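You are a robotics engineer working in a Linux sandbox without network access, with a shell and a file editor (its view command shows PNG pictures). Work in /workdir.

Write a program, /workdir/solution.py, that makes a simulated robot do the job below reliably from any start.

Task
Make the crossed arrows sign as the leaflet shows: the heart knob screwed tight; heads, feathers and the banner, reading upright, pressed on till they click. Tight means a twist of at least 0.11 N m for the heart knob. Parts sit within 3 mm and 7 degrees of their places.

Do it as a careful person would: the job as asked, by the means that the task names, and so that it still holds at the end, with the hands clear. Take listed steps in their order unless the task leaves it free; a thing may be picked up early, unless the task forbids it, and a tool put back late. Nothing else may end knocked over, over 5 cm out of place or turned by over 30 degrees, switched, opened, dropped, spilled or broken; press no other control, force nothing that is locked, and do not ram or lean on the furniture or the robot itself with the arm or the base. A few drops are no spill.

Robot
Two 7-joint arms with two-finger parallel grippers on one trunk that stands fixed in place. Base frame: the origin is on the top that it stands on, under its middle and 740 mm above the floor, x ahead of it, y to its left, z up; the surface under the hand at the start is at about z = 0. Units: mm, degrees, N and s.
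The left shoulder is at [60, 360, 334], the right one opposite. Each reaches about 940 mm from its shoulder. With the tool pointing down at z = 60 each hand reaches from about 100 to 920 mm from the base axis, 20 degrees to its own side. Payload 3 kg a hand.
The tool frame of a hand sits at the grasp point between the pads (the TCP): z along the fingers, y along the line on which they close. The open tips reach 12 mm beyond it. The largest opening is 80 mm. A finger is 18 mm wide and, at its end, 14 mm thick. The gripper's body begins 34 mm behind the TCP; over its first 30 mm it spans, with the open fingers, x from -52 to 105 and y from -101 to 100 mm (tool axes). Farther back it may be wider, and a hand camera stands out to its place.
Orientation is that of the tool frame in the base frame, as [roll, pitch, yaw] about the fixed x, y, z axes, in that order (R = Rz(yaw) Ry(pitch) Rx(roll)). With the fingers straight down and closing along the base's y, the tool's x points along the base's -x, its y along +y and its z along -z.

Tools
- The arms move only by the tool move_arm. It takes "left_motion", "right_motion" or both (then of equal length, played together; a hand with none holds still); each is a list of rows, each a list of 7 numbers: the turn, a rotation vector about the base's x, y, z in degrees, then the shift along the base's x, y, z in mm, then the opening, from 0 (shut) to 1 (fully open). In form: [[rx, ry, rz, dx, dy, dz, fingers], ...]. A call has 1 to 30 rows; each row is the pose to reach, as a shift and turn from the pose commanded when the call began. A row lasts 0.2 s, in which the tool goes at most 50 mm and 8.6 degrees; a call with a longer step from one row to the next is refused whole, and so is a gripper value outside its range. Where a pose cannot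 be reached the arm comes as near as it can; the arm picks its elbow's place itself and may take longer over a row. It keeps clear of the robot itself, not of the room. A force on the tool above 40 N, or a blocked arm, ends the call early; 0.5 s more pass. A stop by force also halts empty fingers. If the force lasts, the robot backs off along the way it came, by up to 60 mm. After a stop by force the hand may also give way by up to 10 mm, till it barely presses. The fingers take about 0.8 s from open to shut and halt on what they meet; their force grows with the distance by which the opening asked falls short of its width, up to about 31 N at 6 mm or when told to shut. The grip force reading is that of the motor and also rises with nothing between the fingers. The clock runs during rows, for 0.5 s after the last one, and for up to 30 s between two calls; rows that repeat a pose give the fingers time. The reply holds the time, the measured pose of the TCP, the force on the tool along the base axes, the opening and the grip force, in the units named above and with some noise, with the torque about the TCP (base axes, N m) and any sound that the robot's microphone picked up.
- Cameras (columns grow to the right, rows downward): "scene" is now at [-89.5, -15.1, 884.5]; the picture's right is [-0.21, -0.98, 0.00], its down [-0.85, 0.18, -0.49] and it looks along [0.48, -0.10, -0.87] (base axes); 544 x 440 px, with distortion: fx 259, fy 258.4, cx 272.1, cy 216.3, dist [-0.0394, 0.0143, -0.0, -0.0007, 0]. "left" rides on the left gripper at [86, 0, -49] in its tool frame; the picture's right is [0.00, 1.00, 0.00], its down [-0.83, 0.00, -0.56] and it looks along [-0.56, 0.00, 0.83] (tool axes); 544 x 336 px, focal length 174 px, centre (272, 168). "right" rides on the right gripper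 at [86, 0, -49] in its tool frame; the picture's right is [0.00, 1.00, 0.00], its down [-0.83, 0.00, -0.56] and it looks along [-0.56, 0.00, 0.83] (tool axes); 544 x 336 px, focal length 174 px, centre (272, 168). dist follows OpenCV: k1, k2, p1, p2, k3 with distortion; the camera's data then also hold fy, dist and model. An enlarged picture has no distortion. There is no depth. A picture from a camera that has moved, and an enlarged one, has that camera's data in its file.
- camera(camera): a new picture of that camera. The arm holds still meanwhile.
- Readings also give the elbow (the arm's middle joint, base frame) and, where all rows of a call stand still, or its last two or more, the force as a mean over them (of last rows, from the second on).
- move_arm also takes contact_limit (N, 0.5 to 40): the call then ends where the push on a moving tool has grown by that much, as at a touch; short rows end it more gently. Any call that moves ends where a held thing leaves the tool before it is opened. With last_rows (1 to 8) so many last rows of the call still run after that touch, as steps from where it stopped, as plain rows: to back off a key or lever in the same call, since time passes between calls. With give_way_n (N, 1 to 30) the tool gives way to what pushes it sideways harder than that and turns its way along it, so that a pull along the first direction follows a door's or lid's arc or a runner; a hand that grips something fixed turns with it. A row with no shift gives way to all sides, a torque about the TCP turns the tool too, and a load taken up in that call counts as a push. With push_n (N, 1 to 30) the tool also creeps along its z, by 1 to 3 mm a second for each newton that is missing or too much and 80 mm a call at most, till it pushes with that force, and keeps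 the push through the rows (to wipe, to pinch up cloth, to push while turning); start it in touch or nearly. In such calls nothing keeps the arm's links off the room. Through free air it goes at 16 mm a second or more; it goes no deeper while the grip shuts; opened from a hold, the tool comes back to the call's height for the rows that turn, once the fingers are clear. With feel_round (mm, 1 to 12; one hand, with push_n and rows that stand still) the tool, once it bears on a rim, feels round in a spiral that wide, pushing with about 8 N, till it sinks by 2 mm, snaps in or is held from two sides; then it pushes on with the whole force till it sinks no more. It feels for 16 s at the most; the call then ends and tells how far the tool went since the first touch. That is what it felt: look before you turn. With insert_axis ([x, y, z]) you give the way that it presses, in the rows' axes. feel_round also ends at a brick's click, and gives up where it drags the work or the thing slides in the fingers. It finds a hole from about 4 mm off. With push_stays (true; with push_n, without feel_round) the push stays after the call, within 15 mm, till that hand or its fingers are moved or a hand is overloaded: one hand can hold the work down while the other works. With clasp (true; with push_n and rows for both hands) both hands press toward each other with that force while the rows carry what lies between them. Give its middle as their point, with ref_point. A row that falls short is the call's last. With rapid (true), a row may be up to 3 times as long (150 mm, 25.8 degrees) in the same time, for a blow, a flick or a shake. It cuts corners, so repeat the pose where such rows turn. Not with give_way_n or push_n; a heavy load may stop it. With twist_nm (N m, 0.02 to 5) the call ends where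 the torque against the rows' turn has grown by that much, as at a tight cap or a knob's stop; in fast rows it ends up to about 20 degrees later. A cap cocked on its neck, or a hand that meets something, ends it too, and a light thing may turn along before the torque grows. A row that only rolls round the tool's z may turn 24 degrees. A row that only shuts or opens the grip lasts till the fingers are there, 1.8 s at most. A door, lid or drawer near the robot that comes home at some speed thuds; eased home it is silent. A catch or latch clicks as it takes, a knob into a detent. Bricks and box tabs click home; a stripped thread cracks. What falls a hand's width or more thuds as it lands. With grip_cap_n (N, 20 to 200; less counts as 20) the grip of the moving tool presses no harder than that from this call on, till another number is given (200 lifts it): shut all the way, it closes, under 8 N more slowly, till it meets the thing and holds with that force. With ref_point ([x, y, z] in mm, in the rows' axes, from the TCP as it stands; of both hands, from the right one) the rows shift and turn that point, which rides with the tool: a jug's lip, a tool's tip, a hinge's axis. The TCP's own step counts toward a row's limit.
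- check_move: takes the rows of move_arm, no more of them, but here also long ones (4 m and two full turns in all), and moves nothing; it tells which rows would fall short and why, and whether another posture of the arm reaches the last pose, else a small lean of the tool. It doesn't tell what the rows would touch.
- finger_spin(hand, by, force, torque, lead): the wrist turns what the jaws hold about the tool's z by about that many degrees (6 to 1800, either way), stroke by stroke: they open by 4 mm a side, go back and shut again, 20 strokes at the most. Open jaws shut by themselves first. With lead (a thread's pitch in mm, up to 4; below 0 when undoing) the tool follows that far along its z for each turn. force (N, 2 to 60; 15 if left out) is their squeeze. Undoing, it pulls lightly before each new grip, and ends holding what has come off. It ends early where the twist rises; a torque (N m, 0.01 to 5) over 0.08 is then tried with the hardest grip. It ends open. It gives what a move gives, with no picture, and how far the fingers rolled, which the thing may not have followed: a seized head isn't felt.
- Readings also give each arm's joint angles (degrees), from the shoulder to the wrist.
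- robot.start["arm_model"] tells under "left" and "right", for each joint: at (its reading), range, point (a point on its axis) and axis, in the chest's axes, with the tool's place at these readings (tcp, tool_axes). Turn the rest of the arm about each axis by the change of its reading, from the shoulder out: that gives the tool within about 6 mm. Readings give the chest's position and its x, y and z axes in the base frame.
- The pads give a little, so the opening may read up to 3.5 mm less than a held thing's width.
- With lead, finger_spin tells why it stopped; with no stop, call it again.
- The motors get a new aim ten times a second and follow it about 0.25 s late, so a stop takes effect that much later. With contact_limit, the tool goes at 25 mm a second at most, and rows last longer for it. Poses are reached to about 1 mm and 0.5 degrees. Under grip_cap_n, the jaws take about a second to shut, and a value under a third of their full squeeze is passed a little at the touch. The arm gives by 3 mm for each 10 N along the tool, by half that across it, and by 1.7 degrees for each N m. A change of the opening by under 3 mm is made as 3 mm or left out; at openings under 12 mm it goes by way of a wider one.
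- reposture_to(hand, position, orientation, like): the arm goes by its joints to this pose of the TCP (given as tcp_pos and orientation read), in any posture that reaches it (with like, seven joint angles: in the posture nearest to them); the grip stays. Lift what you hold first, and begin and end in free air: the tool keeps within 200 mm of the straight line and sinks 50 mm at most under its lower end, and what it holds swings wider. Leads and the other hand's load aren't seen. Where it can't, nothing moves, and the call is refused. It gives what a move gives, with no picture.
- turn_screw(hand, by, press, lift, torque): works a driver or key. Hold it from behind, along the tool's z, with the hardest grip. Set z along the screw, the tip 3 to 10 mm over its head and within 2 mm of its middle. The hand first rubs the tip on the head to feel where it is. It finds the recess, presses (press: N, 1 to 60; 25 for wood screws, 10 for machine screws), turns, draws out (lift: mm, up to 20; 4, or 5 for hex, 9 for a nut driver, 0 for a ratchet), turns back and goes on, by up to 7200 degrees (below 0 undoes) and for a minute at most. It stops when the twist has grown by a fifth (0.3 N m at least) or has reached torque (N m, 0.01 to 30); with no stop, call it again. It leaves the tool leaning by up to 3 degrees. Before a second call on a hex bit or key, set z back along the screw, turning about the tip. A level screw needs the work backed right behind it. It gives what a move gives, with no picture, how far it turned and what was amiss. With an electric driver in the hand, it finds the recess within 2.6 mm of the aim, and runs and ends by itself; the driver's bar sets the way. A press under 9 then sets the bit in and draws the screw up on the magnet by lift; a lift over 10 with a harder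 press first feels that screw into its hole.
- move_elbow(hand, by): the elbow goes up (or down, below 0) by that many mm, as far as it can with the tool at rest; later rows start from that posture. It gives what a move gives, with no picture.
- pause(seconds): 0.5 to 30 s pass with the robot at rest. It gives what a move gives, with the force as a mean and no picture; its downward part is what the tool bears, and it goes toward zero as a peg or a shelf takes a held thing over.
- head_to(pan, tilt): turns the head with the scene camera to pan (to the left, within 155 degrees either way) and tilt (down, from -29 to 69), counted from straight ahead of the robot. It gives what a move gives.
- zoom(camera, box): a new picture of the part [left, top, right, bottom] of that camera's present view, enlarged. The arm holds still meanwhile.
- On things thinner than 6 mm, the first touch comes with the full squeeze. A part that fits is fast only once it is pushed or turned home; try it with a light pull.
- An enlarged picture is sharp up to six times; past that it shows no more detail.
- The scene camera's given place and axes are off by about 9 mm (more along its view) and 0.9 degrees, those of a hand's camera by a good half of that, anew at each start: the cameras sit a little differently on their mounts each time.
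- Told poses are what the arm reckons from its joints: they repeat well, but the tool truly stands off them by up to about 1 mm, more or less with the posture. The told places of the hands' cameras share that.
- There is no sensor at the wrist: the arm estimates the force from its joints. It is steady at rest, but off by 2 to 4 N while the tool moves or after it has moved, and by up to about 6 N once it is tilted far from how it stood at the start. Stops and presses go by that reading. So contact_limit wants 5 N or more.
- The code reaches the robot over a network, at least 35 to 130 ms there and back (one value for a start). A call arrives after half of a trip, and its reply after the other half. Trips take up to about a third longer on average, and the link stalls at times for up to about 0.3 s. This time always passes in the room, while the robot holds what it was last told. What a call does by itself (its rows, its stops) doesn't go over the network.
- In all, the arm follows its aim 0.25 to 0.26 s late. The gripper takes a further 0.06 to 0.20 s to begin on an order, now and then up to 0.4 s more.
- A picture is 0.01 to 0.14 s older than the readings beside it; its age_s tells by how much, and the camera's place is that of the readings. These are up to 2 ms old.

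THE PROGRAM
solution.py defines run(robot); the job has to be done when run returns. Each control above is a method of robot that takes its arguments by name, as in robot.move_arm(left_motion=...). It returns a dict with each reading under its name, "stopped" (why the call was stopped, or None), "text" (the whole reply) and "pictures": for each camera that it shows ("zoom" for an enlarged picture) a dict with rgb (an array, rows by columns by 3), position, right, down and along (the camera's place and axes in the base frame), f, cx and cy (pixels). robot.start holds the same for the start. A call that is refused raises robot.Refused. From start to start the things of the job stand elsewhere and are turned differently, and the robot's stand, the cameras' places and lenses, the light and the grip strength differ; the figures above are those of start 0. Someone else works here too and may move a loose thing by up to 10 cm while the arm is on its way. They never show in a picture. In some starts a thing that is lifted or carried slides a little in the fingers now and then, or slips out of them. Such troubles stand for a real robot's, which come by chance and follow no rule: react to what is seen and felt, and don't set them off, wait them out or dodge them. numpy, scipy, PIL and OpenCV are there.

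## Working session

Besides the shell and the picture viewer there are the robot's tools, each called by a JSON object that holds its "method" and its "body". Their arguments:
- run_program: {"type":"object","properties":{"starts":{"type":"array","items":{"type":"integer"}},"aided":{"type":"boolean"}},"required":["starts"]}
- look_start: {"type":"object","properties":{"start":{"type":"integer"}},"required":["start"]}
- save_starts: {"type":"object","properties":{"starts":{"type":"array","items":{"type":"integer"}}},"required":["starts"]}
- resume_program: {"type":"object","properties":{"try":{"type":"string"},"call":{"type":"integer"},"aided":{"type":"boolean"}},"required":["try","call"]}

Start 0 reads:
time_s: 0.0
left_tcp_pos: [485.0, -12.2, 296.8]
left_orientation: [-180.0, 0.0, -180.0]
left_wrist_force: [0.0, 0.0, 0.0]
left_moment: [0.0, 0.0, 0.0]
left_width: 80.0
left_finger_force: 0.1
left_joint angles: [36.9, 4.9, 4.4, 117.8, -0.4, 57.3, 41.5]
left_elbow: [143.1, 289.8, 641.9]
right_tcp_pos: [399.2, -429.0, 265.7]
right_orientation: [180.0, 0.0, 180.0]
right_wrist_force: [0.0, 0.0, 0.0]
right_moment: [0.0, 0.0, 0.0]
right_width: 80.0
right_finger_force: 0.0
right_joint angles: [-15.4, -31.4, 4.0, 159.8, 2.7, 51.6, -13.6]
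right_elbow: [-29.9, -329.1, 646.8]
chest position: [0.1, 0.0, 333.9]
chest axes: [[1.0, 0.0004, 0.0], [-0.0004, 1.0, 0.0], [0.0, 0.0, 1.0]]
head pan, tilt: [-12.0, 60.8]
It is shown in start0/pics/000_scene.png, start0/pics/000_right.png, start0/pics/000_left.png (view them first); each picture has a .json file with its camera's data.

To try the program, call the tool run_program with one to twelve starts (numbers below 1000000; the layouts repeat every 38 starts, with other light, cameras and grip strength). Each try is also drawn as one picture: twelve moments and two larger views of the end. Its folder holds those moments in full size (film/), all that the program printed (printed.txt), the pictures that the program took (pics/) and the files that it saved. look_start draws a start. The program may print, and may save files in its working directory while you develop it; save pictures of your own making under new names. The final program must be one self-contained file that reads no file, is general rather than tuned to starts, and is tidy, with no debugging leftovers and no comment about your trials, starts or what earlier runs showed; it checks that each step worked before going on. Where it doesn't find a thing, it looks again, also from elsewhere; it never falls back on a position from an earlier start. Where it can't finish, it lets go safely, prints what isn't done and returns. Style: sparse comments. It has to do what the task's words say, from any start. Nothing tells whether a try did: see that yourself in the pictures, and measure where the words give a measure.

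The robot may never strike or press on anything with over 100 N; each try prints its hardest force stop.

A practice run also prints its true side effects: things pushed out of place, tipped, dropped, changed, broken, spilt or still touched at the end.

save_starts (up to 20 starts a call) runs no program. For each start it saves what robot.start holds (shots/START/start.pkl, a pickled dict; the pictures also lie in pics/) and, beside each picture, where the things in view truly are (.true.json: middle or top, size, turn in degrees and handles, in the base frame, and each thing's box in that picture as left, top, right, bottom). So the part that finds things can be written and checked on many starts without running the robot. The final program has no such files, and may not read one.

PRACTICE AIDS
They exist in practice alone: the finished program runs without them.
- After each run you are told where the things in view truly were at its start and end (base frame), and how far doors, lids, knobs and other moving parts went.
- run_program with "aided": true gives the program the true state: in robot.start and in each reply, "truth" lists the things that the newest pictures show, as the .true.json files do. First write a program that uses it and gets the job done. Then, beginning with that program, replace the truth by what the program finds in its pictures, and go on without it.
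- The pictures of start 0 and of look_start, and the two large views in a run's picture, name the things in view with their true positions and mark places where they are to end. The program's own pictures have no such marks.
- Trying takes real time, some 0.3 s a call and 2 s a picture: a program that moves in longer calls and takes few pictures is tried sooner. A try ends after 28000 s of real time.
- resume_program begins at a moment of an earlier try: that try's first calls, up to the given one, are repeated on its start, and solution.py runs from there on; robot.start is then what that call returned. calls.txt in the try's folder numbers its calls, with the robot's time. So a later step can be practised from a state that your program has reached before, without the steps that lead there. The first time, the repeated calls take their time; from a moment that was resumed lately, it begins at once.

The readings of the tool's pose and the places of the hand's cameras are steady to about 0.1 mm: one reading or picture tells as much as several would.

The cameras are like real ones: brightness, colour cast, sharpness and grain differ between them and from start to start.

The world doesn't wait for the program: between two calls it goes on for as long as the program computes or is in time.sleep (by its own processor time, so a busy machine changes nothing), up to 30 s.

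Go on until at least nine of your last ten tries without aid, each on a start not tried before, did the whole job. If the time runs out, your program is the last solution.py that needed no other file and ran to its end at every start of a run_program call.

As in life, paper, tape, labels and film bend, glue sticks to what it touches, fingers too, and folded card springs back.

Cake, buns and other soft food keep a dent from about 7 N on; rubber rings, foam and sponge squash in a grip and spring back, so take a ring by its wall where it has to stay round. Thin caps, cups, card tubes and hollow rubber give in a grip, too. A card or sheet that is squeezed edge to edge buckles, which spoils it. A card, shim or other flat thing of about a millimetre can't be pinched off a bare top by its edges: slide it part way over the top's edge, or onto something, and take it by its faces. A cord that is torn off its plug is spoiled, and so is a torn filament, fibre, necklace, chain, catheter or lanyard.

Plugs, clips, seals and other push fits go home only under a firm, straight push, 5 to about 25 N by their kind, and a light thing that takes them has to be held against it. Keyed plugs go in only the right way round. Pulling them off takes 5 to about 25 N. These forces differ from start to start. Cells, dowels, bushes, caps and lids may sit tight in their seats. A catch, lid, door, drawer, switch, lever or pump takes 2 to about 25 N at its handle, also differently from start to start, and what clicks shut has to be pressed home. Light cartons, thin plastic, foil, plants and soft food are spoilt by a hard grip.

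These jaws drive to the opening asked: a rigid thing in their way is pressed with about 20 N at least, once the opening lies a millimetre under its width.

```bash
cd /workdir; ls -laR . | head -50; cat start0/pics/*.json
```

```text
.:
total 16
drwxr-xr-x  4 agent agent 4096 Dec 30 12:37 .
drwxr-xr-x 22 root  root  4096 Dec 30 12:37 ..
drwxr-xr-x  2 agent agent 4096 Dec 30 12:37 pics
drwxr-xr-x  3 agent agent 4096 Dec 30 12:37 start0

./pics:
total 8
drwxr-xr-x 2 agent agent 4096 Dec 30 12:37 .
drwxr-xr-x 4 agent agent 4096 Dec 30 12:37 ..

./start0:
total 12
drwxr-xr-x 3 agent agent 4096 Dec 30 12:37 .
drwxr-xr-x 4 agent agent 4096 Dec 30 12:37 ..
drwxr-xr-x 2 agent agent 4096 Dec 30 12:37 pics

./start0/pics:
total 876
drwxr-xr-x 2 agent agent   4096 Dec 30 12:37 .
drwxr-xr-x 3 agent agent   4096 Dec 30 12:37 ..
-rw-r--r-- 1 agent agent    190 Jan  1  1970 000_left.json
-rw-r--r-- 1 agent agent 256843 Jan  1  1970 000_left.png
-rw-r--r-- 1 agent agent    192 Jan  1  1970 000_right.json
-rw-r--r-- 1 agent agent 244612 Jan  1  1970 000_right.png
-rw-r--r-- 1 agent agent    272 Jan  1  1970 000_scene.json
-rw-r--r-- 1 agent agent 372191 Jan  1  1970 000_scene.png
{"position": [398.6, -12.5, 345.3], "right": [-0.0019, 1.0, -0.0], "down": [0.8272, 0.0016, 0.5619], "along": [0.5619, 0.0011, -0.8272], "f": 174.0, "cx": 272.0, "cy": 168.0, "age_s": 0.043}{"position": [313.0, -428.9, 314.7], "right": [-0.0012, 1.0, 0.0006], "down": [0.8276, 0.0006, 0.5614], "along": [0.5614, 0.0011, -0.8276], "f": 174.0, "cx": 272.0, "cy": 168.0, "age_s": 0.05}{"position": [-89.5, -15.1, 884.5], "right": [-0.2082, -0.9781, 0.0], "down": [-0.8535, 0.1817, -0.4884], "along": [0.4777, -0.1017, -0.8726], "f": 259.0, "cx": 272.1, "cy": 216.3, "fy": 258.4, "dist": [-0.0394, 0.0143, -0.0, -0.0007, 0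], "model": "radial", "age_s": 0.03}
```

View /workdir/start0/pics/000_scene.png

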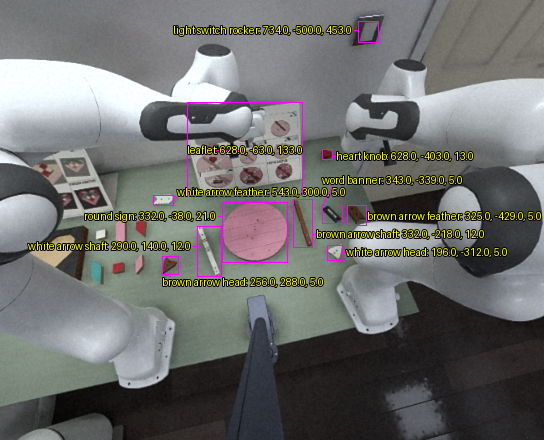

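View /workdir/start0/pics/000_right.png

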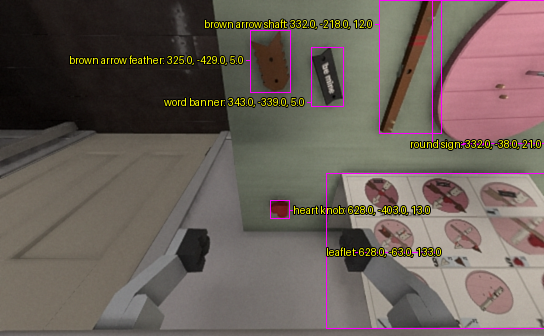

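View /workdir/start0/pics/000_left.png

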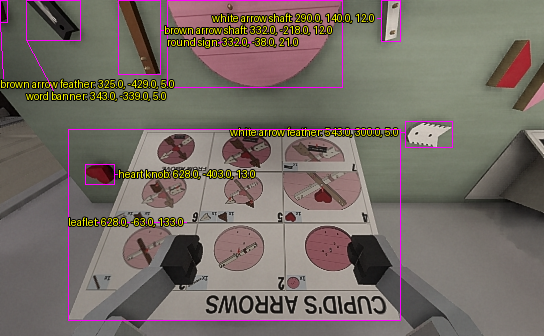

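{"method": "save_starts", "body": {"starts": [0,1,2,3,4,5,6,7,8,9,10,11,12,13,14,15,16,17,18,19]}}

```text
shots/0: start.pkl, pics/000_scene.true.json, pics/000_right.true.json, pics/000_left.true.json
shots/1: start.pkl, pics/000_scene.true.json, pics/000_right.true.json, pics/000_left.true.json
shots/2: start.pkl, pics/000_scene.true.json, pics/000_right.true.json, pics/000_left.true.json
shots/3: start.pkl, pics/000_scene.true.json, pics/000_right.true.json, pics/000_left.true.json
shots/4: start.pkl, pics/000_scene.true.json, pics/000_right.true.json, pics/000_left.true.json
shots/5: start.pkl, pics/000_scene.true.json, pics/000_right.true.json, pics/000_left.true.json
shots/6: start.pkl, pics/000_scene.true.json, pics/000_right.true.json, pics/000_left.true.json
shots/7: start.pkl, pics/000_scene.true.json, pics/000_right.true.json, pics/000_left.true.json
shots/8: start.pkl, pics/000_scene.true.json, pics/000_right.true.json, pics/000_left.true.json
shots/9: start.pkl, pics/000_scene.true.json, pics/000_right.true.json, pics/000_left.true.json
shots/10: start.pkl, pics/000_scene.true.json, pics/000_right.true.json, pics/000_left.true.json
shots/11: start.pkl, pics/000_scene.true.json, pics/000_right.true.json, pics/000_left.true.json
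shots/12: start.pkl, pics/000_scene.true.json, pics/000_right.true.json, pics/000_left.true.json
shots/13: start.pkl, pics/000_scene.true.json, pics/000_right.true.json, pics/000_left.true.json
shots/14: start.pkl, pics/000_scene.true.json, pics/000_right.true.json, pics/000_left.true.json
shots/15: start.pkl, pics/000_scene.true.json, pics/000_right.true.json, pics/000_left.true.json
shots/16: start.pkl, pics/000_scene.true.json, pics/000_right.true.json, pics/000_left.true.json
shots/17: start.pkl, pics/000_scene.true.json, pics/000_right.true.json, pics/000_left.true.json
shots/18: start.pkl, pics/000_scene.true.json, pics/000_right.true.json, pics/000_left.true.json
shots/19: start.pkl, pics/000_scene.true.json, pics/000_right.true.json, pics/000_left.true.json
```

{"method": "look_start", "body": {"start": 1}}

```text
time_s: 0.0
left_tcp_pos: [485.7, -2.6, 263.5]
left_orientation: [180.0, 0.0, -179.9]
left_wrist_force: [0.0, 0.0, 0.0]
left_moment: [0.0, 0.0, 0.0]
left_width: 80.0
left_finger_force: 0.0
left_joint angles: [35.9, 6.3, 4.6, 121.3, -0.7, 52.4, 41.0]
left_elbow: [150.2, 286.0, 639.0]
right_tcp_pos: [434.0, -523.9, 349.5]
right_orientation: [179.9, 0.0, 180.0]
right_wrist_force: [0.0, 0.0, 0.0]
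right_moment: [0.0, 0.0, 0.0]
right_width: 80.0
right_finger_force: 0.1
right_joint angles: [-23.4, -25.2, -0.3, 141.8, -0.1, 63.4, -23.6]
right_elbow: [5.2, -336.9, 655.1]
chest position: [0.3, 0.0, 334.0]
chest axes: [[1.0, 0.0004, 0.0], [-0.0004, 1.0, 0.0], [0.0, 0.0, 1.0]]
head pan, tilt: [-3.4, 64.5]
pictures: runs/002_start1/pics/000_scene.png, runs/002_start1/pics/000_right.png, runs/002_start1/pics/000_left.png
```

```bash
cd /workdir; nproc; free -g; python3 -c "
import sys,numpy,scipy,cv2,PIL;print(sys.version,numpy.__version__,scipy.__version__,cv2.__version__,PIL.__version__)"; pip list 2>/dev/null; which gcc g++
```

```text
2
               total        used        free      shared  buff/cache   available
Mem:               3           0           3           0           0           3
Swap:              0           0           0
3.13.15 (main, Aug  5 2026, 12:25:43) [GCC 15.3.0] 2.3.5 1.16.1 4.12.0 12.3.0which: no gcc in (/usr/local/sbin:/usr/local/bin:/usr/sbin:/usr/bin:/sbin:/bin)
which: no g++ in (/usr/local/sbin:/usr/local/bin:/usr/sbin:/usr/bin:/sbin:/bin)
```

```bash
cd /workdir; ls; ls shots/0 shots/0/pics; cat shots/0/pics/000_scene.true.json; echo; python3 -c "
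import pickle
d=pickle.load(open('shots/0/start.pkl','rb'))
for k,v in d.items():
    if k=='pictures':
        for c,p in v.items(): print(c,{a:(b.shape if hasattr(b,'shape') and a=='rgb' else b) for a,b in p.items()})
    else: print(k,':',v)
"
```

```text
pics
runs
shots
start0
shots/0:
pics
start.pkl

shots/0/pics:
000_left.json
000_left.png
000_left.true.json
000_right.json
000_right.png
000_right.true.json
000_scene.json
000_scene.png
000_scene.true.json
{"time_s": 0.0, "things": [{"name": "round sign", "centre": [332.0, -38.0, 21.0], "size": [240.0, 240.0, 41.0], "yaw": -87.0, "tilt": 0, "foot_top_z": [0.0, 41.0], "box": [222, 202, 287, 262]}, {"name": "white arrow shaft", "centre": [290.0, 140.0, 12.0], "size": [200.0, 16.0, 23.0], "yaw": -166.0, "tilt": 0, "foot_top_z": [0.0, 23.0], "box": [197, 226, 221, 276]}, {"name": "brown arrow shaft", "centre": [332.0, -218.0, 12.0], "size": [200.0, 16.0, 23.0], "yaw": 2.0, "tilt": 0, "foot_top_z": [0.0, 23.0], "box": [293, 199, 312, 247]}, {"name": "white arrow head", "centre": [196.0, -312.0, 5.0], "size": [58.0, 44.0, 10.0], "yaw": -54.0, "tilt": 0, "foot_top_z": [0.0, 10.0], "box": [327, 245, 342, 260]}, {"name": "white arrow feather", "centre": [543.0, 300.0, 5.0], "size": [76.0, 44.0, 10.0], "yaw": -99.0, "tilt": 0, "foot_top_z": [0.0, 10.0], "box": [153, 195, 173, 205]}, {"name": "brown arrow head", "centre": [256.0, 288.0, 5.0], "size": [58.0, 44.0, 10.0], "yaw": 144.0, "tilt": 0, "foot_top_z": [0.0, 10.0], "box": [162, 256, 178, 274]}, {"name": "brown arrow feather", "centre": [325.0, -429.0, 5.0], "size": [76.0, 44.0, 10.0], "yaw": 17.0, "tilt": 0, "foot_top_z": [0.0, 10.0], "box": [347, 205, 366, 225]}, {"name": "heart knob", "centre": [628.0, -403.0, 13.0], "size": [50.0, 45.0, 26.0], "yaw": -134.0, "tilt": 0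, "foot_top_z": [0.0, 26.0], "box": [322, 149, 332, 159]}, {"name": "word banner", "centre": [343.0, -339.0, 5.0], "size": [80.0, 28.0, 10.0], "yaw": 26.0, "tilt": 0, "foot_top_z": [0.0, 10.0], "box": [322, 205, 342, 223]}, {"name": "leaflet", "centre": [628.0, -63.0, 133.0], "size": [420.0, 193.0, 265.0], "yaw": -90.0, "tilt": 0, "foot_top_z": [0.0, 265.0], "box": [187, 102, 302, 195]}, {"name": "light switch rocker", "centre": [734.0, -500.0, 453.0], "handles": [[735.0, -500.0, 433.0]], "moves": "turns", "axis": [0.0, -1.0, 0.0], "pivot": [735.0, -500.0, 453.0], "now": 7.0, "shut_open": [-7.0, 7.0], "box": [358, 21, 378, 42]}]}
stopped : None
text : time_s: 0.0
left_tcp_pos: [485.0, -12.2, 296.8]
left_orientation: [-180.0, 0.0, -180.0]
left_wrist_force: [0.0, 0.0, 0.0]
left_moment: [0.0, 0.0, 0.0]
left_width: 80.0
left_finger_force: 0.1
left_joint angles: [36.9, 4.9, 4.4, 117.8, -0.4, 57.3, 41.5]
left_elbow: [143.1, 289.8, 641.9]
right_tcp_pos: [399.2, -429.0, 265.7]
right_orientation: [180.0, 0.0, 180.0]
right_wrist_force: [0.0, 0.0, 0.0]
right_moment: [0.0, 0.0, 0.0]
right_width: 80.0
right_finger_force: 0.0
right_joint angles: [-15.4, -31.4, 4.0, 159.8, 2.7, 51.6, -13.6]
right_elbow: [-29.9, -329.1, 646.8]
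chest position: [0.1, 0.0, 333.9]
chest axes: [[1.0, 0.0004, 0.0], [-0.0004, 1.0, 0.0], [0.0, 0.0, 1.0]]
head pan, tilt: [-12.0, 60.8]
time_s : 0.0
left_tcp_pos : [485.0, -12.2, 296.8]
left_orientation : [-180.0, 0.0, -180.0]
left_wrist_force : [0.0, 0.0, 0.0]
left_moment : [0.0, 0.0, 0.0]
left_width : 80.0
left_finger_force : 0.1
left_joint angles : [36.9, 4.9, 4.4, 117.8, -0.4, 57.3, 41.5]
left_elbow : [143.1, 289.8, 641.9]
right_tcp_pos : [399.2, -429.0, 265.7]
right_orientation : [180.0, 0.0, 180.0]
right_wrist_force : [0.0, 0.0, 0.0]
right_moment : [0.0, 0.0, 0.0]
right_width : 80.0
right_finger_force : 0.0
right_joint angles : [-15.4, -31.4, 4.0, 159.8, 2.7, 51.6, -13.6]
right_elbow : [-29.9, -329.1, 646.8]
chest position : [0.1, 0.0, 333.9]
chest axes : [[1.0, 0.0004, 0.0], [-0.0004, 1.0, 0.0], [0.0, 0.0, 1.0]]
head pan, tilt : [-12.0, 60.8]
scene {'position': array([-89.5, -15.1, 884.5]), 'right': array([-0.2082, -0.9781,  0.    ]), 'down': array([-0.8535,  0.1817, -0.4884]), 'along': array([ 0.4777, -0.1017, -0.8726]), 'f': 259.0, 'cx': 272.1, 'cy': 216.3, 'fy': 258.4, 'dist': array([-0.0394,  0.0143, -0.    , -0.0007,  0.    ]), 'model': 'radial', 'age_s': 0.03, 'rgb': (440, 544, 3)}
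right {'position': array([ 313. , -428.9,  314.7]), 'right': array([-1.2e-03,  1.0e+00,  6.0e-04]), 'down': array([8.276e-01, 6.000e-04, 5.614e-01]), 'along': array([ 0.5614,  0.0011, -0.8276]), 'f': 174.0, 'cx': 272.0, 'cy': 168.0, 'age_s': 0.05, 'rgb': (336, 544, 3)}
left {'position': array([398.6, -12.5, 345.3]), 'right': array([-0.0019,  1.    , -0.    ]), 'down': array([0.8272, 0.0016, 0.5619]), 'along': array([ 0.5619,  0.0011, -0.8272]), 'f': 174.0, 'cx': 272.0, 'cy': 168.0, 'age_s': 0.043, 'rgb': (336, 544, 3)}
arm_model : {'left': {'at': [36.91, 4.92, 4.39, 117.79, -0.45, 57.29, 41.55], 'range': [[-164.0, 164.0], [-99.0, 99.0], [-164.0, 164.0], [6.0, 174.0], [-164.0, 164.0], [-33.0, 179.0], [-209.0, 119.0]], 'point': [[60.0, 360.0, 0.0], [60.0, 360.0, 0.0], [81.7, 343.7, 314.9], [143.4, 289.5, 307.8], [419.2, 46.2, 169.8], [419.2, 46.2, 169.8], [485.1, -12.1, 62.8]], 'axis': [[0.0, 0.0, -1.0], [0.6005, 0.7996, 0.0], [-0.0686, 0.0515, -0.9963], [0.6597, 0.7515, -0.0066], [-0.6301, 0.5578, 0.5402], [0.6629, 0.7487, 0.0], [-0.0002, 0.0001, 1.0]], 'slides': [False, False, False, False, False, False, False], 'tcp': [485.1, -12.2, -37.2], 'tool_axes': [[-1.0, -0.0004, -0.0002], [-0.0004, 1.0, -0.0001], [0.0002, -0.0001, -1.0]]}, 'right': {'at': [-15.39, -31.44, 4.03, 159.8, 2.71, 51.62, -13.62], 'range': [[-164.0, 164.0], [-99.0, 99.0], [-164.0, 164.0], [6.0, 174.0], [-164.0, 164.0], [-33.0, 179.0], [-209.0, 119.0]], 'point': [[60.0, -360.0, 0.0], [60.0, -360.0, 0.0], [-98.9, -316.3, 269.7], [-29.7, -329.3, 312.6], [313.5, -408.4, 138.6], [313.5, -408.4, 138.6], [399.0, -429.1, 31.6]], 'axis': [[0.0, 0.0, 1.0], [0.2654, 0.9641, 0.0], [-0.5028, 0.1384, 0.8532], [0.2069, 0.9777, -0.0367], [0.7617, -0.1845, -0.6211], [0.2357, 0.9718, 0.0005], [-0.0003, 0.0006, -1.0]], 'slides':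 [False, False, False, False, False, False, False], 'tcp': [398.9, -429.1, -68.4], 'tool_axes': [[-1.0, 0.0003, 0.0003], [0.0003, 1.0, 0.0006], [-0.0003, 0.0006, -1.0]]}}
```

View /workdir/runs/002_start1/pics/000_scene.png

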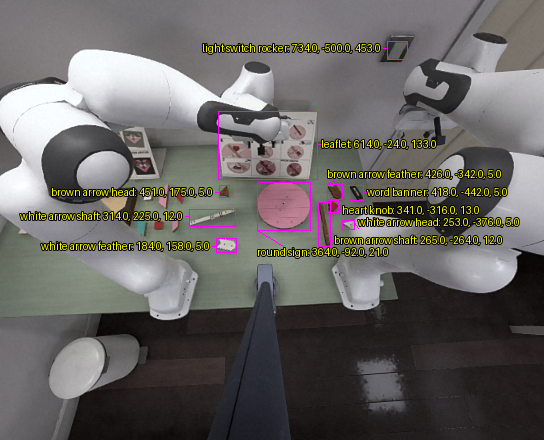

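{"method": "save_starts", "body": {"starts": [20,21,22,23,24,25,26,27,28,29,30,31,32,33,34,35,36,37]}}

```text
shots/20: start.pkl, pics/000_scene.true.json, pics/000_right.true.json, pics/000_left.true.json
shots/21: start.pkl, pics/000_scene.true.json, pics/000_right.true.json, pics/000_left.true.json
shots/22: start.pkl, pics/000_scene.true.json, pics/000_right.true.json, pics/000_left.true.json
shots/23: start.pkl, pics/000_scene.true.json, pics/000_right.true.json, pics/000_left.true.json
shots/24: start.pkl, pics/000_scene.true.json, pics/000_right.true.json, pics/000_left.true.json
shots/25: start.pkl, pics/000_scene.true.json, pics/000_right.true.json, pics/000_left.true.json
shots/26: start.pkl, pics/000_scene.true.json, pics/000_right.true.json, pics/000_left.true.json
shots/27: start.pkl, pics/000_scene.true.json, pics/000_right.true.json, pics/000_left.true.json
shots/28: start.pkl, pics/000_scene.true.json, pics/000_right.true.json, pics/000_left.true.json
shots/29: start.pkl, pics/000_scene.true.json, pics/000_right.true.json, pics/000_left.true.json
shots/30: start.pkl, pics/000_scene.true.json, pics/000_right.true.json, pics/000_left.true.json
shots/31: start.pkl, pics/000_scene.true.json, pics/000_right.true.json, pics/000_left.true.json
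shots/32: start.pkl, pics/000_scene.true.json, pics/000_right.true.json, pics/000_left.true.json
shots/33: start.pkl, pics/000_scene.true.json, pics/000_right.true.json, pics/000_left.true.json
shots/34: start.pkl, pics/000_scene.true.json, pics/000_right.true.json, pics/000_left.true.json
shots/35: start.pkl, pics/000_scene.true.json, pics/000_right.true.json, pics/000_left.true.json
shots/36: start.pkl, pics/000_scene.true.json, pics/000_right.true.json, pics/000_left.true.json
shots/37: start.pkl, pics/000_scene.true.json, pics/000_right.true.json, pics/000_left.true.json
```

```bash
cd /workdir; mkdir -p dev; cat > dev/survey.py <<'E'
import json,pickle,numpy as np,cv2
for s in range(38):
    d=pickle.load(open(f'shots/{s}/start.pkl','rb'))
    T={}
    for c in ['scene','left','right']:
        for t in json.load(open(f'shots/{s}/pics/000_{c}.true.json'))['things']: T[t['name']]=t
    o=[]
    for n in ['round sign','leaflet','white arrow shaft','brown arrow shaft','white arrow head','brown arrow head','white arrow feather','brown arrow feather','heart knob','word banner']:
        t=T.get(n)
        o.append('--' if t is None else '%d,%d,%d'%(t['centre'][0],t['centre'][1],t['yaw']))
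    print(s,' | '.join(o))
    print('    ',[ (n,T[n].get('size')) for n in T if n not in ['round sign','leaflet','white arrow shaft','brown arrow shaft','white arrow head','brown arrow head','white arrow feather','brown arrow feather','heart knob','word banner']], {tuple(T[n]['size']) for n in T if 'size' in T[n]} if s<3 else '', d['left_tcp_pos'],d['right_tcp_pos'], d['head pan, tilt'])
ims=[pickle.load(open(f'shots/{s}/start.pkl','rb'))['pictures']['scene']['rgb'] for s in range(38)]
for k in range(4):
    sub=ims[k*12:k*12+12]
    while len(sub)<12: sub.append(np.zeros_like(ims[0]))
    M=np.vstack([np.hstack([i[60:360] for i in sub[r*3:r*3+3]]) for r in range(4)])
    cv2.imwrite(f'dev/m{k}.png',M[:,:,::-1])
E
python3 dev/survey.py
```

```text
0 332,-38,-87 | 628,-63,-90 | 290,140,-166 | 332,-218,2 | 196,-312,-54 | 256,288,144 | 543,300,-99 | 325,-429,17 | 628,-403,-134 | 343,-339,26
     [('light switch rocker', None)] {(50.0, 45.0, 26.0), (240.0, 240.0, 41.0), (420.0, 193.0, 265.0), (58.0, 44.0, 10.0), (80.0, 28.0, 10.0), (200.0, 16.0, 23.0), (76.0, 44.0, 10.0)} [485.0, -12.2, 296.8] [399.2, -429.0, 265.7] [-12.0, 60.8]
1 364,-92,-91 | 614,-24,-94 | 314,225,107 | 265,-264,1 | 253,-376,75 | 451,175,-13 | 184,158,-104 | 426,-342,-162 | 341,-316,-1 | 418,-442,-161
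     [('light switch rocker', None)] {(50.0, 45.0, 26.0), (240.0, 240.0, 41.0), (420.0, 193.0, 265.0), (58.0, 44.0, 10.0), (80.0, 28.0, 10.0), (200.0, 16.0, 23.0), (76.0, 44.0, 10.0)} [485.7, -2.6, 263.5] [434.0, -523.9, 349.5] [-3.4, 64.5]
2 342,-309,-92 | 628,-318,-90 | 399,-66,92 | 454,-575,-62 | 266,-504,-66 | 107,-207,-142 | 328,24,30 | 313,-719,-170 | 163,-485,-158 | 232,-618,138
     [('red short wedge block', [65.0, 33.0, 18.0]), ('pink long wedge block', [131.0, 33.0, 18.0])] {(50.0, 45.0, 26.0), (240.0, 240.0, 41.0), (420.0, 193.0, 265.0), (58.0, 44.0, 10.0), (65.0, 33.0, 18.0), (80.0, 28.0, 10.0), (200.0, 16.0, 23.0), (131.0, 33.0, 18.0), (76.0, 44.0, 10.0)} [571.1, -24.1, 347.1] [69.8, -779.2, 298.9] [-30.6, 62.2]
3 381,-510,-85 | 632,255,-90 | 358,-322,-15 | 88,-645,-111 | 142,-459,42 | 154,-264,-112 | 310,-202,146 | 189,-806,-54 | 378,-777,139 | 250,-712,-179
     [('red short wedge block', [65.0, 33.0, 18.0]), ('pink long wedge block', [131.0, 33.0, 18.0]), ('white square block', [33.0, 33.0, 18.0]), ('pink slim slant block', [67.0, 23.0, 18.0]), ('red square block', [33.0, 33.0, 18.0])]  [550.1, -82.0, 348.5] [68.9, -779.6, 265.6] [-45.0, 62.2]
4 325,-47,-88 | 582,-65,-90 | 443,200,-82 | 305,-251,-11 | 376,-393,-11 | 135,64,24 | 274,244,-147 | 251,-455,175 | 185,-368,-63 | 492,-398,-21
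     [('light switch rocker', None)]  [484.0, -34.6, 250.5] [393.5, -544.5, 242.5] [-10.9, 62.3]
5 368,0,3 | 627,49,-91 | 371,170,10 | 292,-179,-180 | 307,-269,148 | 187,212,133 | 331,318,61 | 407,-280,-154 | 234,-401,19 | 535,-397,6
     []  [633.8, 68.1, 248.4] [579.2, -365.7, 299.0] [1.4, 61.6]
6 374,-13,-84 | 632,7,-91 | 202,182,179 | 377,-191,1 | 304,-303,-120 | 268,337,94 | 401,230,-76 | 404,-308,28 | 358,-417,49 | 210,-224,-119
     [('light switch rocker', None)]  [596.9, 83.2, 282.3] [510.1, -398.9, 251.2] [-9.2, 62.8]
7 325,-470,-90 | 565,-448,-88 | 320,-297,0 | 338,-642,10 | 188,-674,4 | 228,-224,171 | 392,-199,-37 | 357,-842,15 | 433,-752,-164 | 88,-758,-153
     [('red short wedge block', [65.0, 33.0, 18.0]), ('pink long wedge block', [131.0, 33.0, 18.0]), ('white square block', [33.0, 33.0, 18.0])]  [553.9, -81.5, 321.8] [69.0, -779.5, 299.5] [-48.1, 63.0]
8 366,-307,-170 | 632,-312,-90 | 342,-116,7 | 414,-511,-15 | 271,-692,179 | 168,-57,145 | 456,-30,-35 | 481,-624,103 | 367,-692,-146 | 179,-593,137
     [('red short wedge block', [65.0, 33.0, 18.0])]  [602.1, -69.3, 328.1] [193.1, -759.0, 276.9] [-34.2, 62.1]
9 254,21,-92 | 627,-25,-92 | 271,176,-179 | 305,-195,-12 | 395,-312,-1 | 286,265,-79 | 433,201,80 | 461,47,-34 | 491,-324,-140 | 430,-52,129
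     [('light switch rocker', None), ('red short wedge block', [65.0, 33.0, 18.0]), ('pink long wedge block', [131.0, 33.0, 18.0]), ('pink slim slant block', [67.0, 23.0, 18.0]), ('red square block', [33.0, 33.0, 18.0]), ('white square block', [33.0, 33.0, 18.0])]  [499.9, 252.1, 278.2] [605.1, -252.7, 286.3] [-5.5, 61.4]
10 363,-62,-94 | 632,-65,-90 | 300,185,86 | 210,-235,9 | 419,-376,-2 | 420,199,-179 | 544,221,-23 | 427,-243,-5 | 230,-361,59 | 509,-359,179
     [('red short wedge block', [65.0, 33.0, 18.0])]  [484.9, 19.6, 250.5] [492.3, -368.5, 347.2] [-2.5, 63.9]
11 339,-441,-87 | 607,-287,-87 | 438,-181,-95 | 281,-634,24 | 420,-745,146 | 278,-123,-45 | 100,-176,-175 | 521,-767,-167 | -- | 475,-646,64
     [('red short wedge block', [65.0, 33.0, 18.0]), ('pink long wedge block', [131.0, 33.0, 18.0]), ('white square block', [33.0, 33.0, 18.0]), ('pink slim slant block', [67.0, 23.0, 18.0]), ('red square block', [33.0, 33.0, 18.0])]  [560.6, -56.6, 308.8] [420.4, -432.5, 256.4] [-51.2, 56.5]
12 314,-1,-93 | 615,-6,-92 | 387,170,-7 | 355,-182,9 | 67,-217,-38 | 412,270,-25 | 109,95,49 | 387,-299,-39 | 434,-406,55 | 146,-201,79
     [('light switch rocker', None)]  [583.8, 50.2, 293.4] [510.3, -445.6, 318.1] [-3.4, 61.0]
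13 360,11,3 | 632,-15,-90 | 411,220,11 | 361,-223,151 | 177,34,169 | 179,286,-70 | 111,158,-116 | 344,-356,145 | 150,-103,-51 | 467,-351,-62
     [('light switch rocker', None)]  [556.2, 61.9, 319.4] [428.4, -471.9, 349.8] [-13.6, 60.6]
14 391,-8,-93 | 632,-15,-90 | 534,311,-161 | 119,-129,35 | 535,-296,11 | 246,191,105 | 172,178,-93 | 418,-201,-117 | 275,-392,65 | 232,-257,33
     [('light switch rocker', None)]  [522.0, 114.9, 329.4] [460.9, -350.3, 322.8] [-9.3, 64.7]
15 356,-336,-88 | 618,-341,-88 | 294,-138,-14 | 234,-719,-18 | -- | 226,-51,49 | 335,6,-129 | 300,-616,7 | 438,-560,3 | 551,-656,-106
     [('red short wedge block', [65.0, 33.0, 18.0]), ('pink long wedge block', [131.0, 33.0, 18.0]), ('light switch rocker', None)]  [612.9, -75.7, 256.0] [382.7, -566.6, 302.2] [-41.9, 60.8]
16 349,-422,11 | 627,-369,-88 | 252,-239,-5 | 515,-739,-115 | 403,-649,-148 | 313,-142,115 | 390,-58,-1 | 195,-671,-74 | 304,-735,113 | 113,-774,-133
     [('red short wedge block', [65.0, 33.0, 18.0]), ('pink long wedge block', [131.0, 33.0, 18.0]), ('white square block', [33.0, 33.0, 18.0]), ('pink slim slant block', [67.0, 23.0, 18.0]), ('red square block', [33.0, 33.0, 18.0])]  [556.9, -57.4, 315.9] [69.2, -779.6, 266.8] [-45.2, 49.4]
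17 351,-36,-88 | 613,-25,-85 | 202,203,154 | 377,-191,3 | 546,-355,-42 | 287,368,-88 | 430,346,-57 | 118,-190,-2 | 311,-378,-21 | 225,-244,55
     [('light switch rocker', None), ('red short wedge block', [65.0, 33.0, 18.0])]  [551.1, 98.8, 284.3] [524.9, -286.5, 297.4] [0.4, 64.0]
18 263,-32,78 | 632,-15,-90 | 496,30,-91 | 461,-248,-102 | 164,-231,-157 | 427,276,90 | 257,204,-178 | 265,-312,-140 | 306,-398,175 | 348,-247,-98
     [('light switch rocker', None)]  [568.3, 4.5, 335.4] [479.5, -473.6, 281.9] [-10.7, 65.6]
19 344,-394,-105 | 624,-430,-90 | 496,-144,-15 | 339,-596,163 | 488,-705,-50 | 292,-43,39 | 257,-140,-15 | 163,-716,82 | 94,-571,-3 | 281,-728,105
     [('red short wedge block', [65.0, 33.0, 18.0]), ('pink long wedge block', [131.0, 33.0, 18.0]), ('white square block', [33.0, 33.0, 18.0]), ('pink slim slant block', [67.0, 23.0, 18.0])]  [567.7, -73.6, 315.9] [68.9, -780.0, 243.4] [-29.7, 55.8]
20 374,-434,-87 | 632,355,-90 | 179,-392,85 | 317,-586,-180 | 180,-667,123 | 135,-247,-167 | 426,-149,33 | 305,-694,-135 | 480,-624,-143 | 135,-762,-77
     [('red short wedge block', [65.0, 33.0, 18.0]), ('pink long wedge block', [131.0, 33.0, 18.0]), ('white square block', [33.0, 33.0, 18.0])]  [628.5, -5.7, 323.1] [69.2, -779.7, 329.7] [-50.6, 53.5]
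21 366,-37,0 | 625,43,-89 | 379,278,-154 | 539,-304,74 | 288,-317,-102 | 166,42,147 | 369,160,-73 | 354,-218,-45 | 313,-411,113 | 394,-329,-122
     [('light switch rocker', None)]  [556.2, 60.5, 244.9] [449.8, -320.5, 270.6] [-11.8, 61.2]
22 385,15,89 | 627,-8,-89 | 412,180,8 | 276,-191,166 | 180,-33,150 | 347,275,25 | 455,309,145 | 460,-303,146 | 263,-351,-93 | 370,-382,-179
     [('light switch rocker', None), ('red short wedge block', [65.0, 33.0, 18.0])]  [560.9, 112.5, 266.7] [541.9, -409.1, 268.2] [-6.0, 64.1]
23 390,-304,-86 | 632,-315,-90 | 167,12,-13 | 366,-469,1 | 540,-670,-23 | 177,-192,74 | 351,-129,1 | 424,-537,3 | 325,-659,-132 | --
     [('red short wedge block', [65.0, 33.0, 18.0]), ('pink long wedge block', [131.0, 33.0, 18.0])]  [588.6, -107.8, 242.6] [386.7, -482.0, 294.8] [-38.7, 65.1]
24 365,-462,-89 | -- | 343,-229,66 | 210,-670,-162 | 115,-514,167 | 447,-82,9 | 216,-232,51 | 253,-775,-13 | 563,-727,168 | 368,-707,167
     [('red short wedge block', [65.0, 33.0, 18.0]), ('pink long wedge block', [131.0, 33.0, 18.0]), ('pink slim slant block', [67.0, 23.0, 18.0]), ('white square block', [33.0, 33.0, 18.0]), ('red square block', [33.0, 33.0, 18.0])]  [514.7, -65.6, 340.9] [68.7, -779.8, 257.9] [-38.9, 58.9]
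25 373,9,-97 | 626,-7,-91 | 249,212,-162 | 170,-169,82 | 432,-186,157 | 190,39,-176 | 464,229,-18 | 300,-386,103 | 323,-234,-116 | 484,-308,15
     [('light switch rocker', None), ('red short wedge block', [65.0, 33.0, 18.0])]  [550.5, 102.9, 247.0] [454.1, -327.0, 299.5] [-13.4, 64.8]
26 240,-80,-4 | 631,-67,-91 | 420,139,-19 | 279,-322,40 | 441,-461,-99 | 440,26,-152 | 445,294,154 | 440,-328,5 | -- | 458,-171,-146
     [('light switch rocker', None), ('red short wedge block', [65.0, 33.0, 18.0])]  [625.4, 61.1, 249.7] [458.2, -338.9, 239.7] [-10.8, 65.2]
27 361,-124,-97 | 629,-143,-89 | 165,198,-121 | 368,-303,-11 | 255,-393,125 | 160,-34,-94 | 393,135,77 | 313,-499,-177 | 511,-401,91 | 390,-401,-83
     [('light switch rocker', None)]  [655.3, -12.1, 278.3] [392.5, -567.3, 314.8] [-7.3, 65.2]
28 330,-417,-8 | 614,-414,-90 | 248,-234,3 | 390,-609,2 | 381,-809,-21 | 254,-69,-124 | 412,-187,-13 | 199,-641,28 | -- | 401,-687,-25
     [('red short wedge block', [65.0, 33.0, 18.0]), ('pink long wedge block', [131.0, 33.0, 18.0]), ('white square block', [33.0, 33.0, 18.0]), ('pink slim slant block', [67.0, 23.0, 18.0])]  [589.6, -110.3, 280.1] [356.9, -494.4, 289.9] [-43.1, 60.6]
29 340,-8,173 | 625,-36,-90 | 310,164,-180 | 182,-258,-74 | 478,-312,63 | 292,282,25 | 401,274,-150 | 449,-197,174 | 300,-417,-103 | 278,-279,125
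     [('light switch rocker', None)]  [557.3, 50.3, 240.4] [457.2, -367.7, 306.0] [-12.3, 63.2]
30 317,-328,18 | 604,-217,-90 | 370,25,173 | 569,-606,-80 | 288,-556,128 | 191,-109,118 | 323,-68,102 | 276,-651,-46 | -- | 458,-669,-135
     [('red short wedge block', [65.0, 33.0, 18.0]), ('pink long wedge block', [131.0, 33.0, 18.0]), ('pink slim slant block', [67.0, 23.0, 18.0]), ('white square block', [33.0, 33.0, 18.0]), ('red square block', [33.0, 33.0, 18.0])]  [485.1, -5.5, 301.6] [336.0, -425.0, 333.8] [-29.0, 59.4]
31 322,-35,-87 | 612,32,-90 | 323,146,4 | 415,-217,7 | 170,-268,-162 | 203,276,122 | 317,254,14 | 399,-295,-111 | 312,-333,-107 | 554,-376,-75
     [('light switch rocker', None)]  [570.3, 24.9, 335.2] [433.2, -318.4, 293.1] [1.0, 64.4]
32 203,-113,170 | 632,-65,-90 | 168,163,153 | 449,-171,-63 | 544,-337,-47 | 420,76,156 | 398,240,163 | 315,-455,-51 | 234,-301,81 | 409,-344,-112
     [('light switch rocker', None)]  [625.4, -79.6, 273.6] [375.0, -519.8, 251.7] [-10.3, 65.5]
33 338,-236,-88 | 582,-265,-90 | 112,-36,-70 | 274,-423,-12 | 297,-564,-7 | 235,-38,120 | 392,-48,79 | -- | -- | 412,-525,100
     []  [550.2, -101.5, 315.9] [421.3, -471.1, 348.7] [-26.9, 66.2]
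34 295,-353,139 | 632,-315,-90 | 282,-81,176 | 506,-523,92 | 405,-588,84 | 329,34,97 | 433,3,-117 | -- | 371,-677,173 | 600,-629,-118
     [('red short wedge block', [65.0, 33.0, 18.0]), ('pink long wedge block', [131.0, 33.0, 18.0])]  [557.3, -52.3, 346.4] [361.3, -482.3, 246.4] [-27.9, 59.4]
35 320,-247,-88 | 559,-285,-90 | 323,-42,-4 | 317,-494,102 | 160,-456,-136 | 444,69,87 | 124,-208,109 | 425,-553,-173 | 403,-667,100 | --
     [('red short wedge block', [65.0, 33.0, 18.0]), ('light switch rocker', None)]  [554.6, -78.1, 312.5] [322.8, -473.4, 315.8] [-26.2, 62.0]
36 202,88,-168 | 632,-15,-90 | 492,331,7 | 249,-422,172 | 225,-200,-179 | 426,156,162 | 317,341,26 | 459,-202,60 | 313,-348,9 | 180,-98,177
     [('light switch rocker', None), ('red short wedge block', [65.0, 33.0, 18.0])]  [650.6, 199.2, 308.8] [498.4, -226.2, 346.0] [-2.0, 66.0]
37 333,9,-8 | 605,20,-91 | 110,243,1 | 292,-163,2 | 248,-255,15 | 405,201,110 | 458,303,64 | 503,-268,133 | 481,-376,174 | 386,-247,75
     [('light switch rocker', None), ('red short wedge block', [65.0, 33.0, 18.0])]  [655.3, 236.5, 295.6] [600.9, -310.9, 244.8] [-1.1, 68.0]
```

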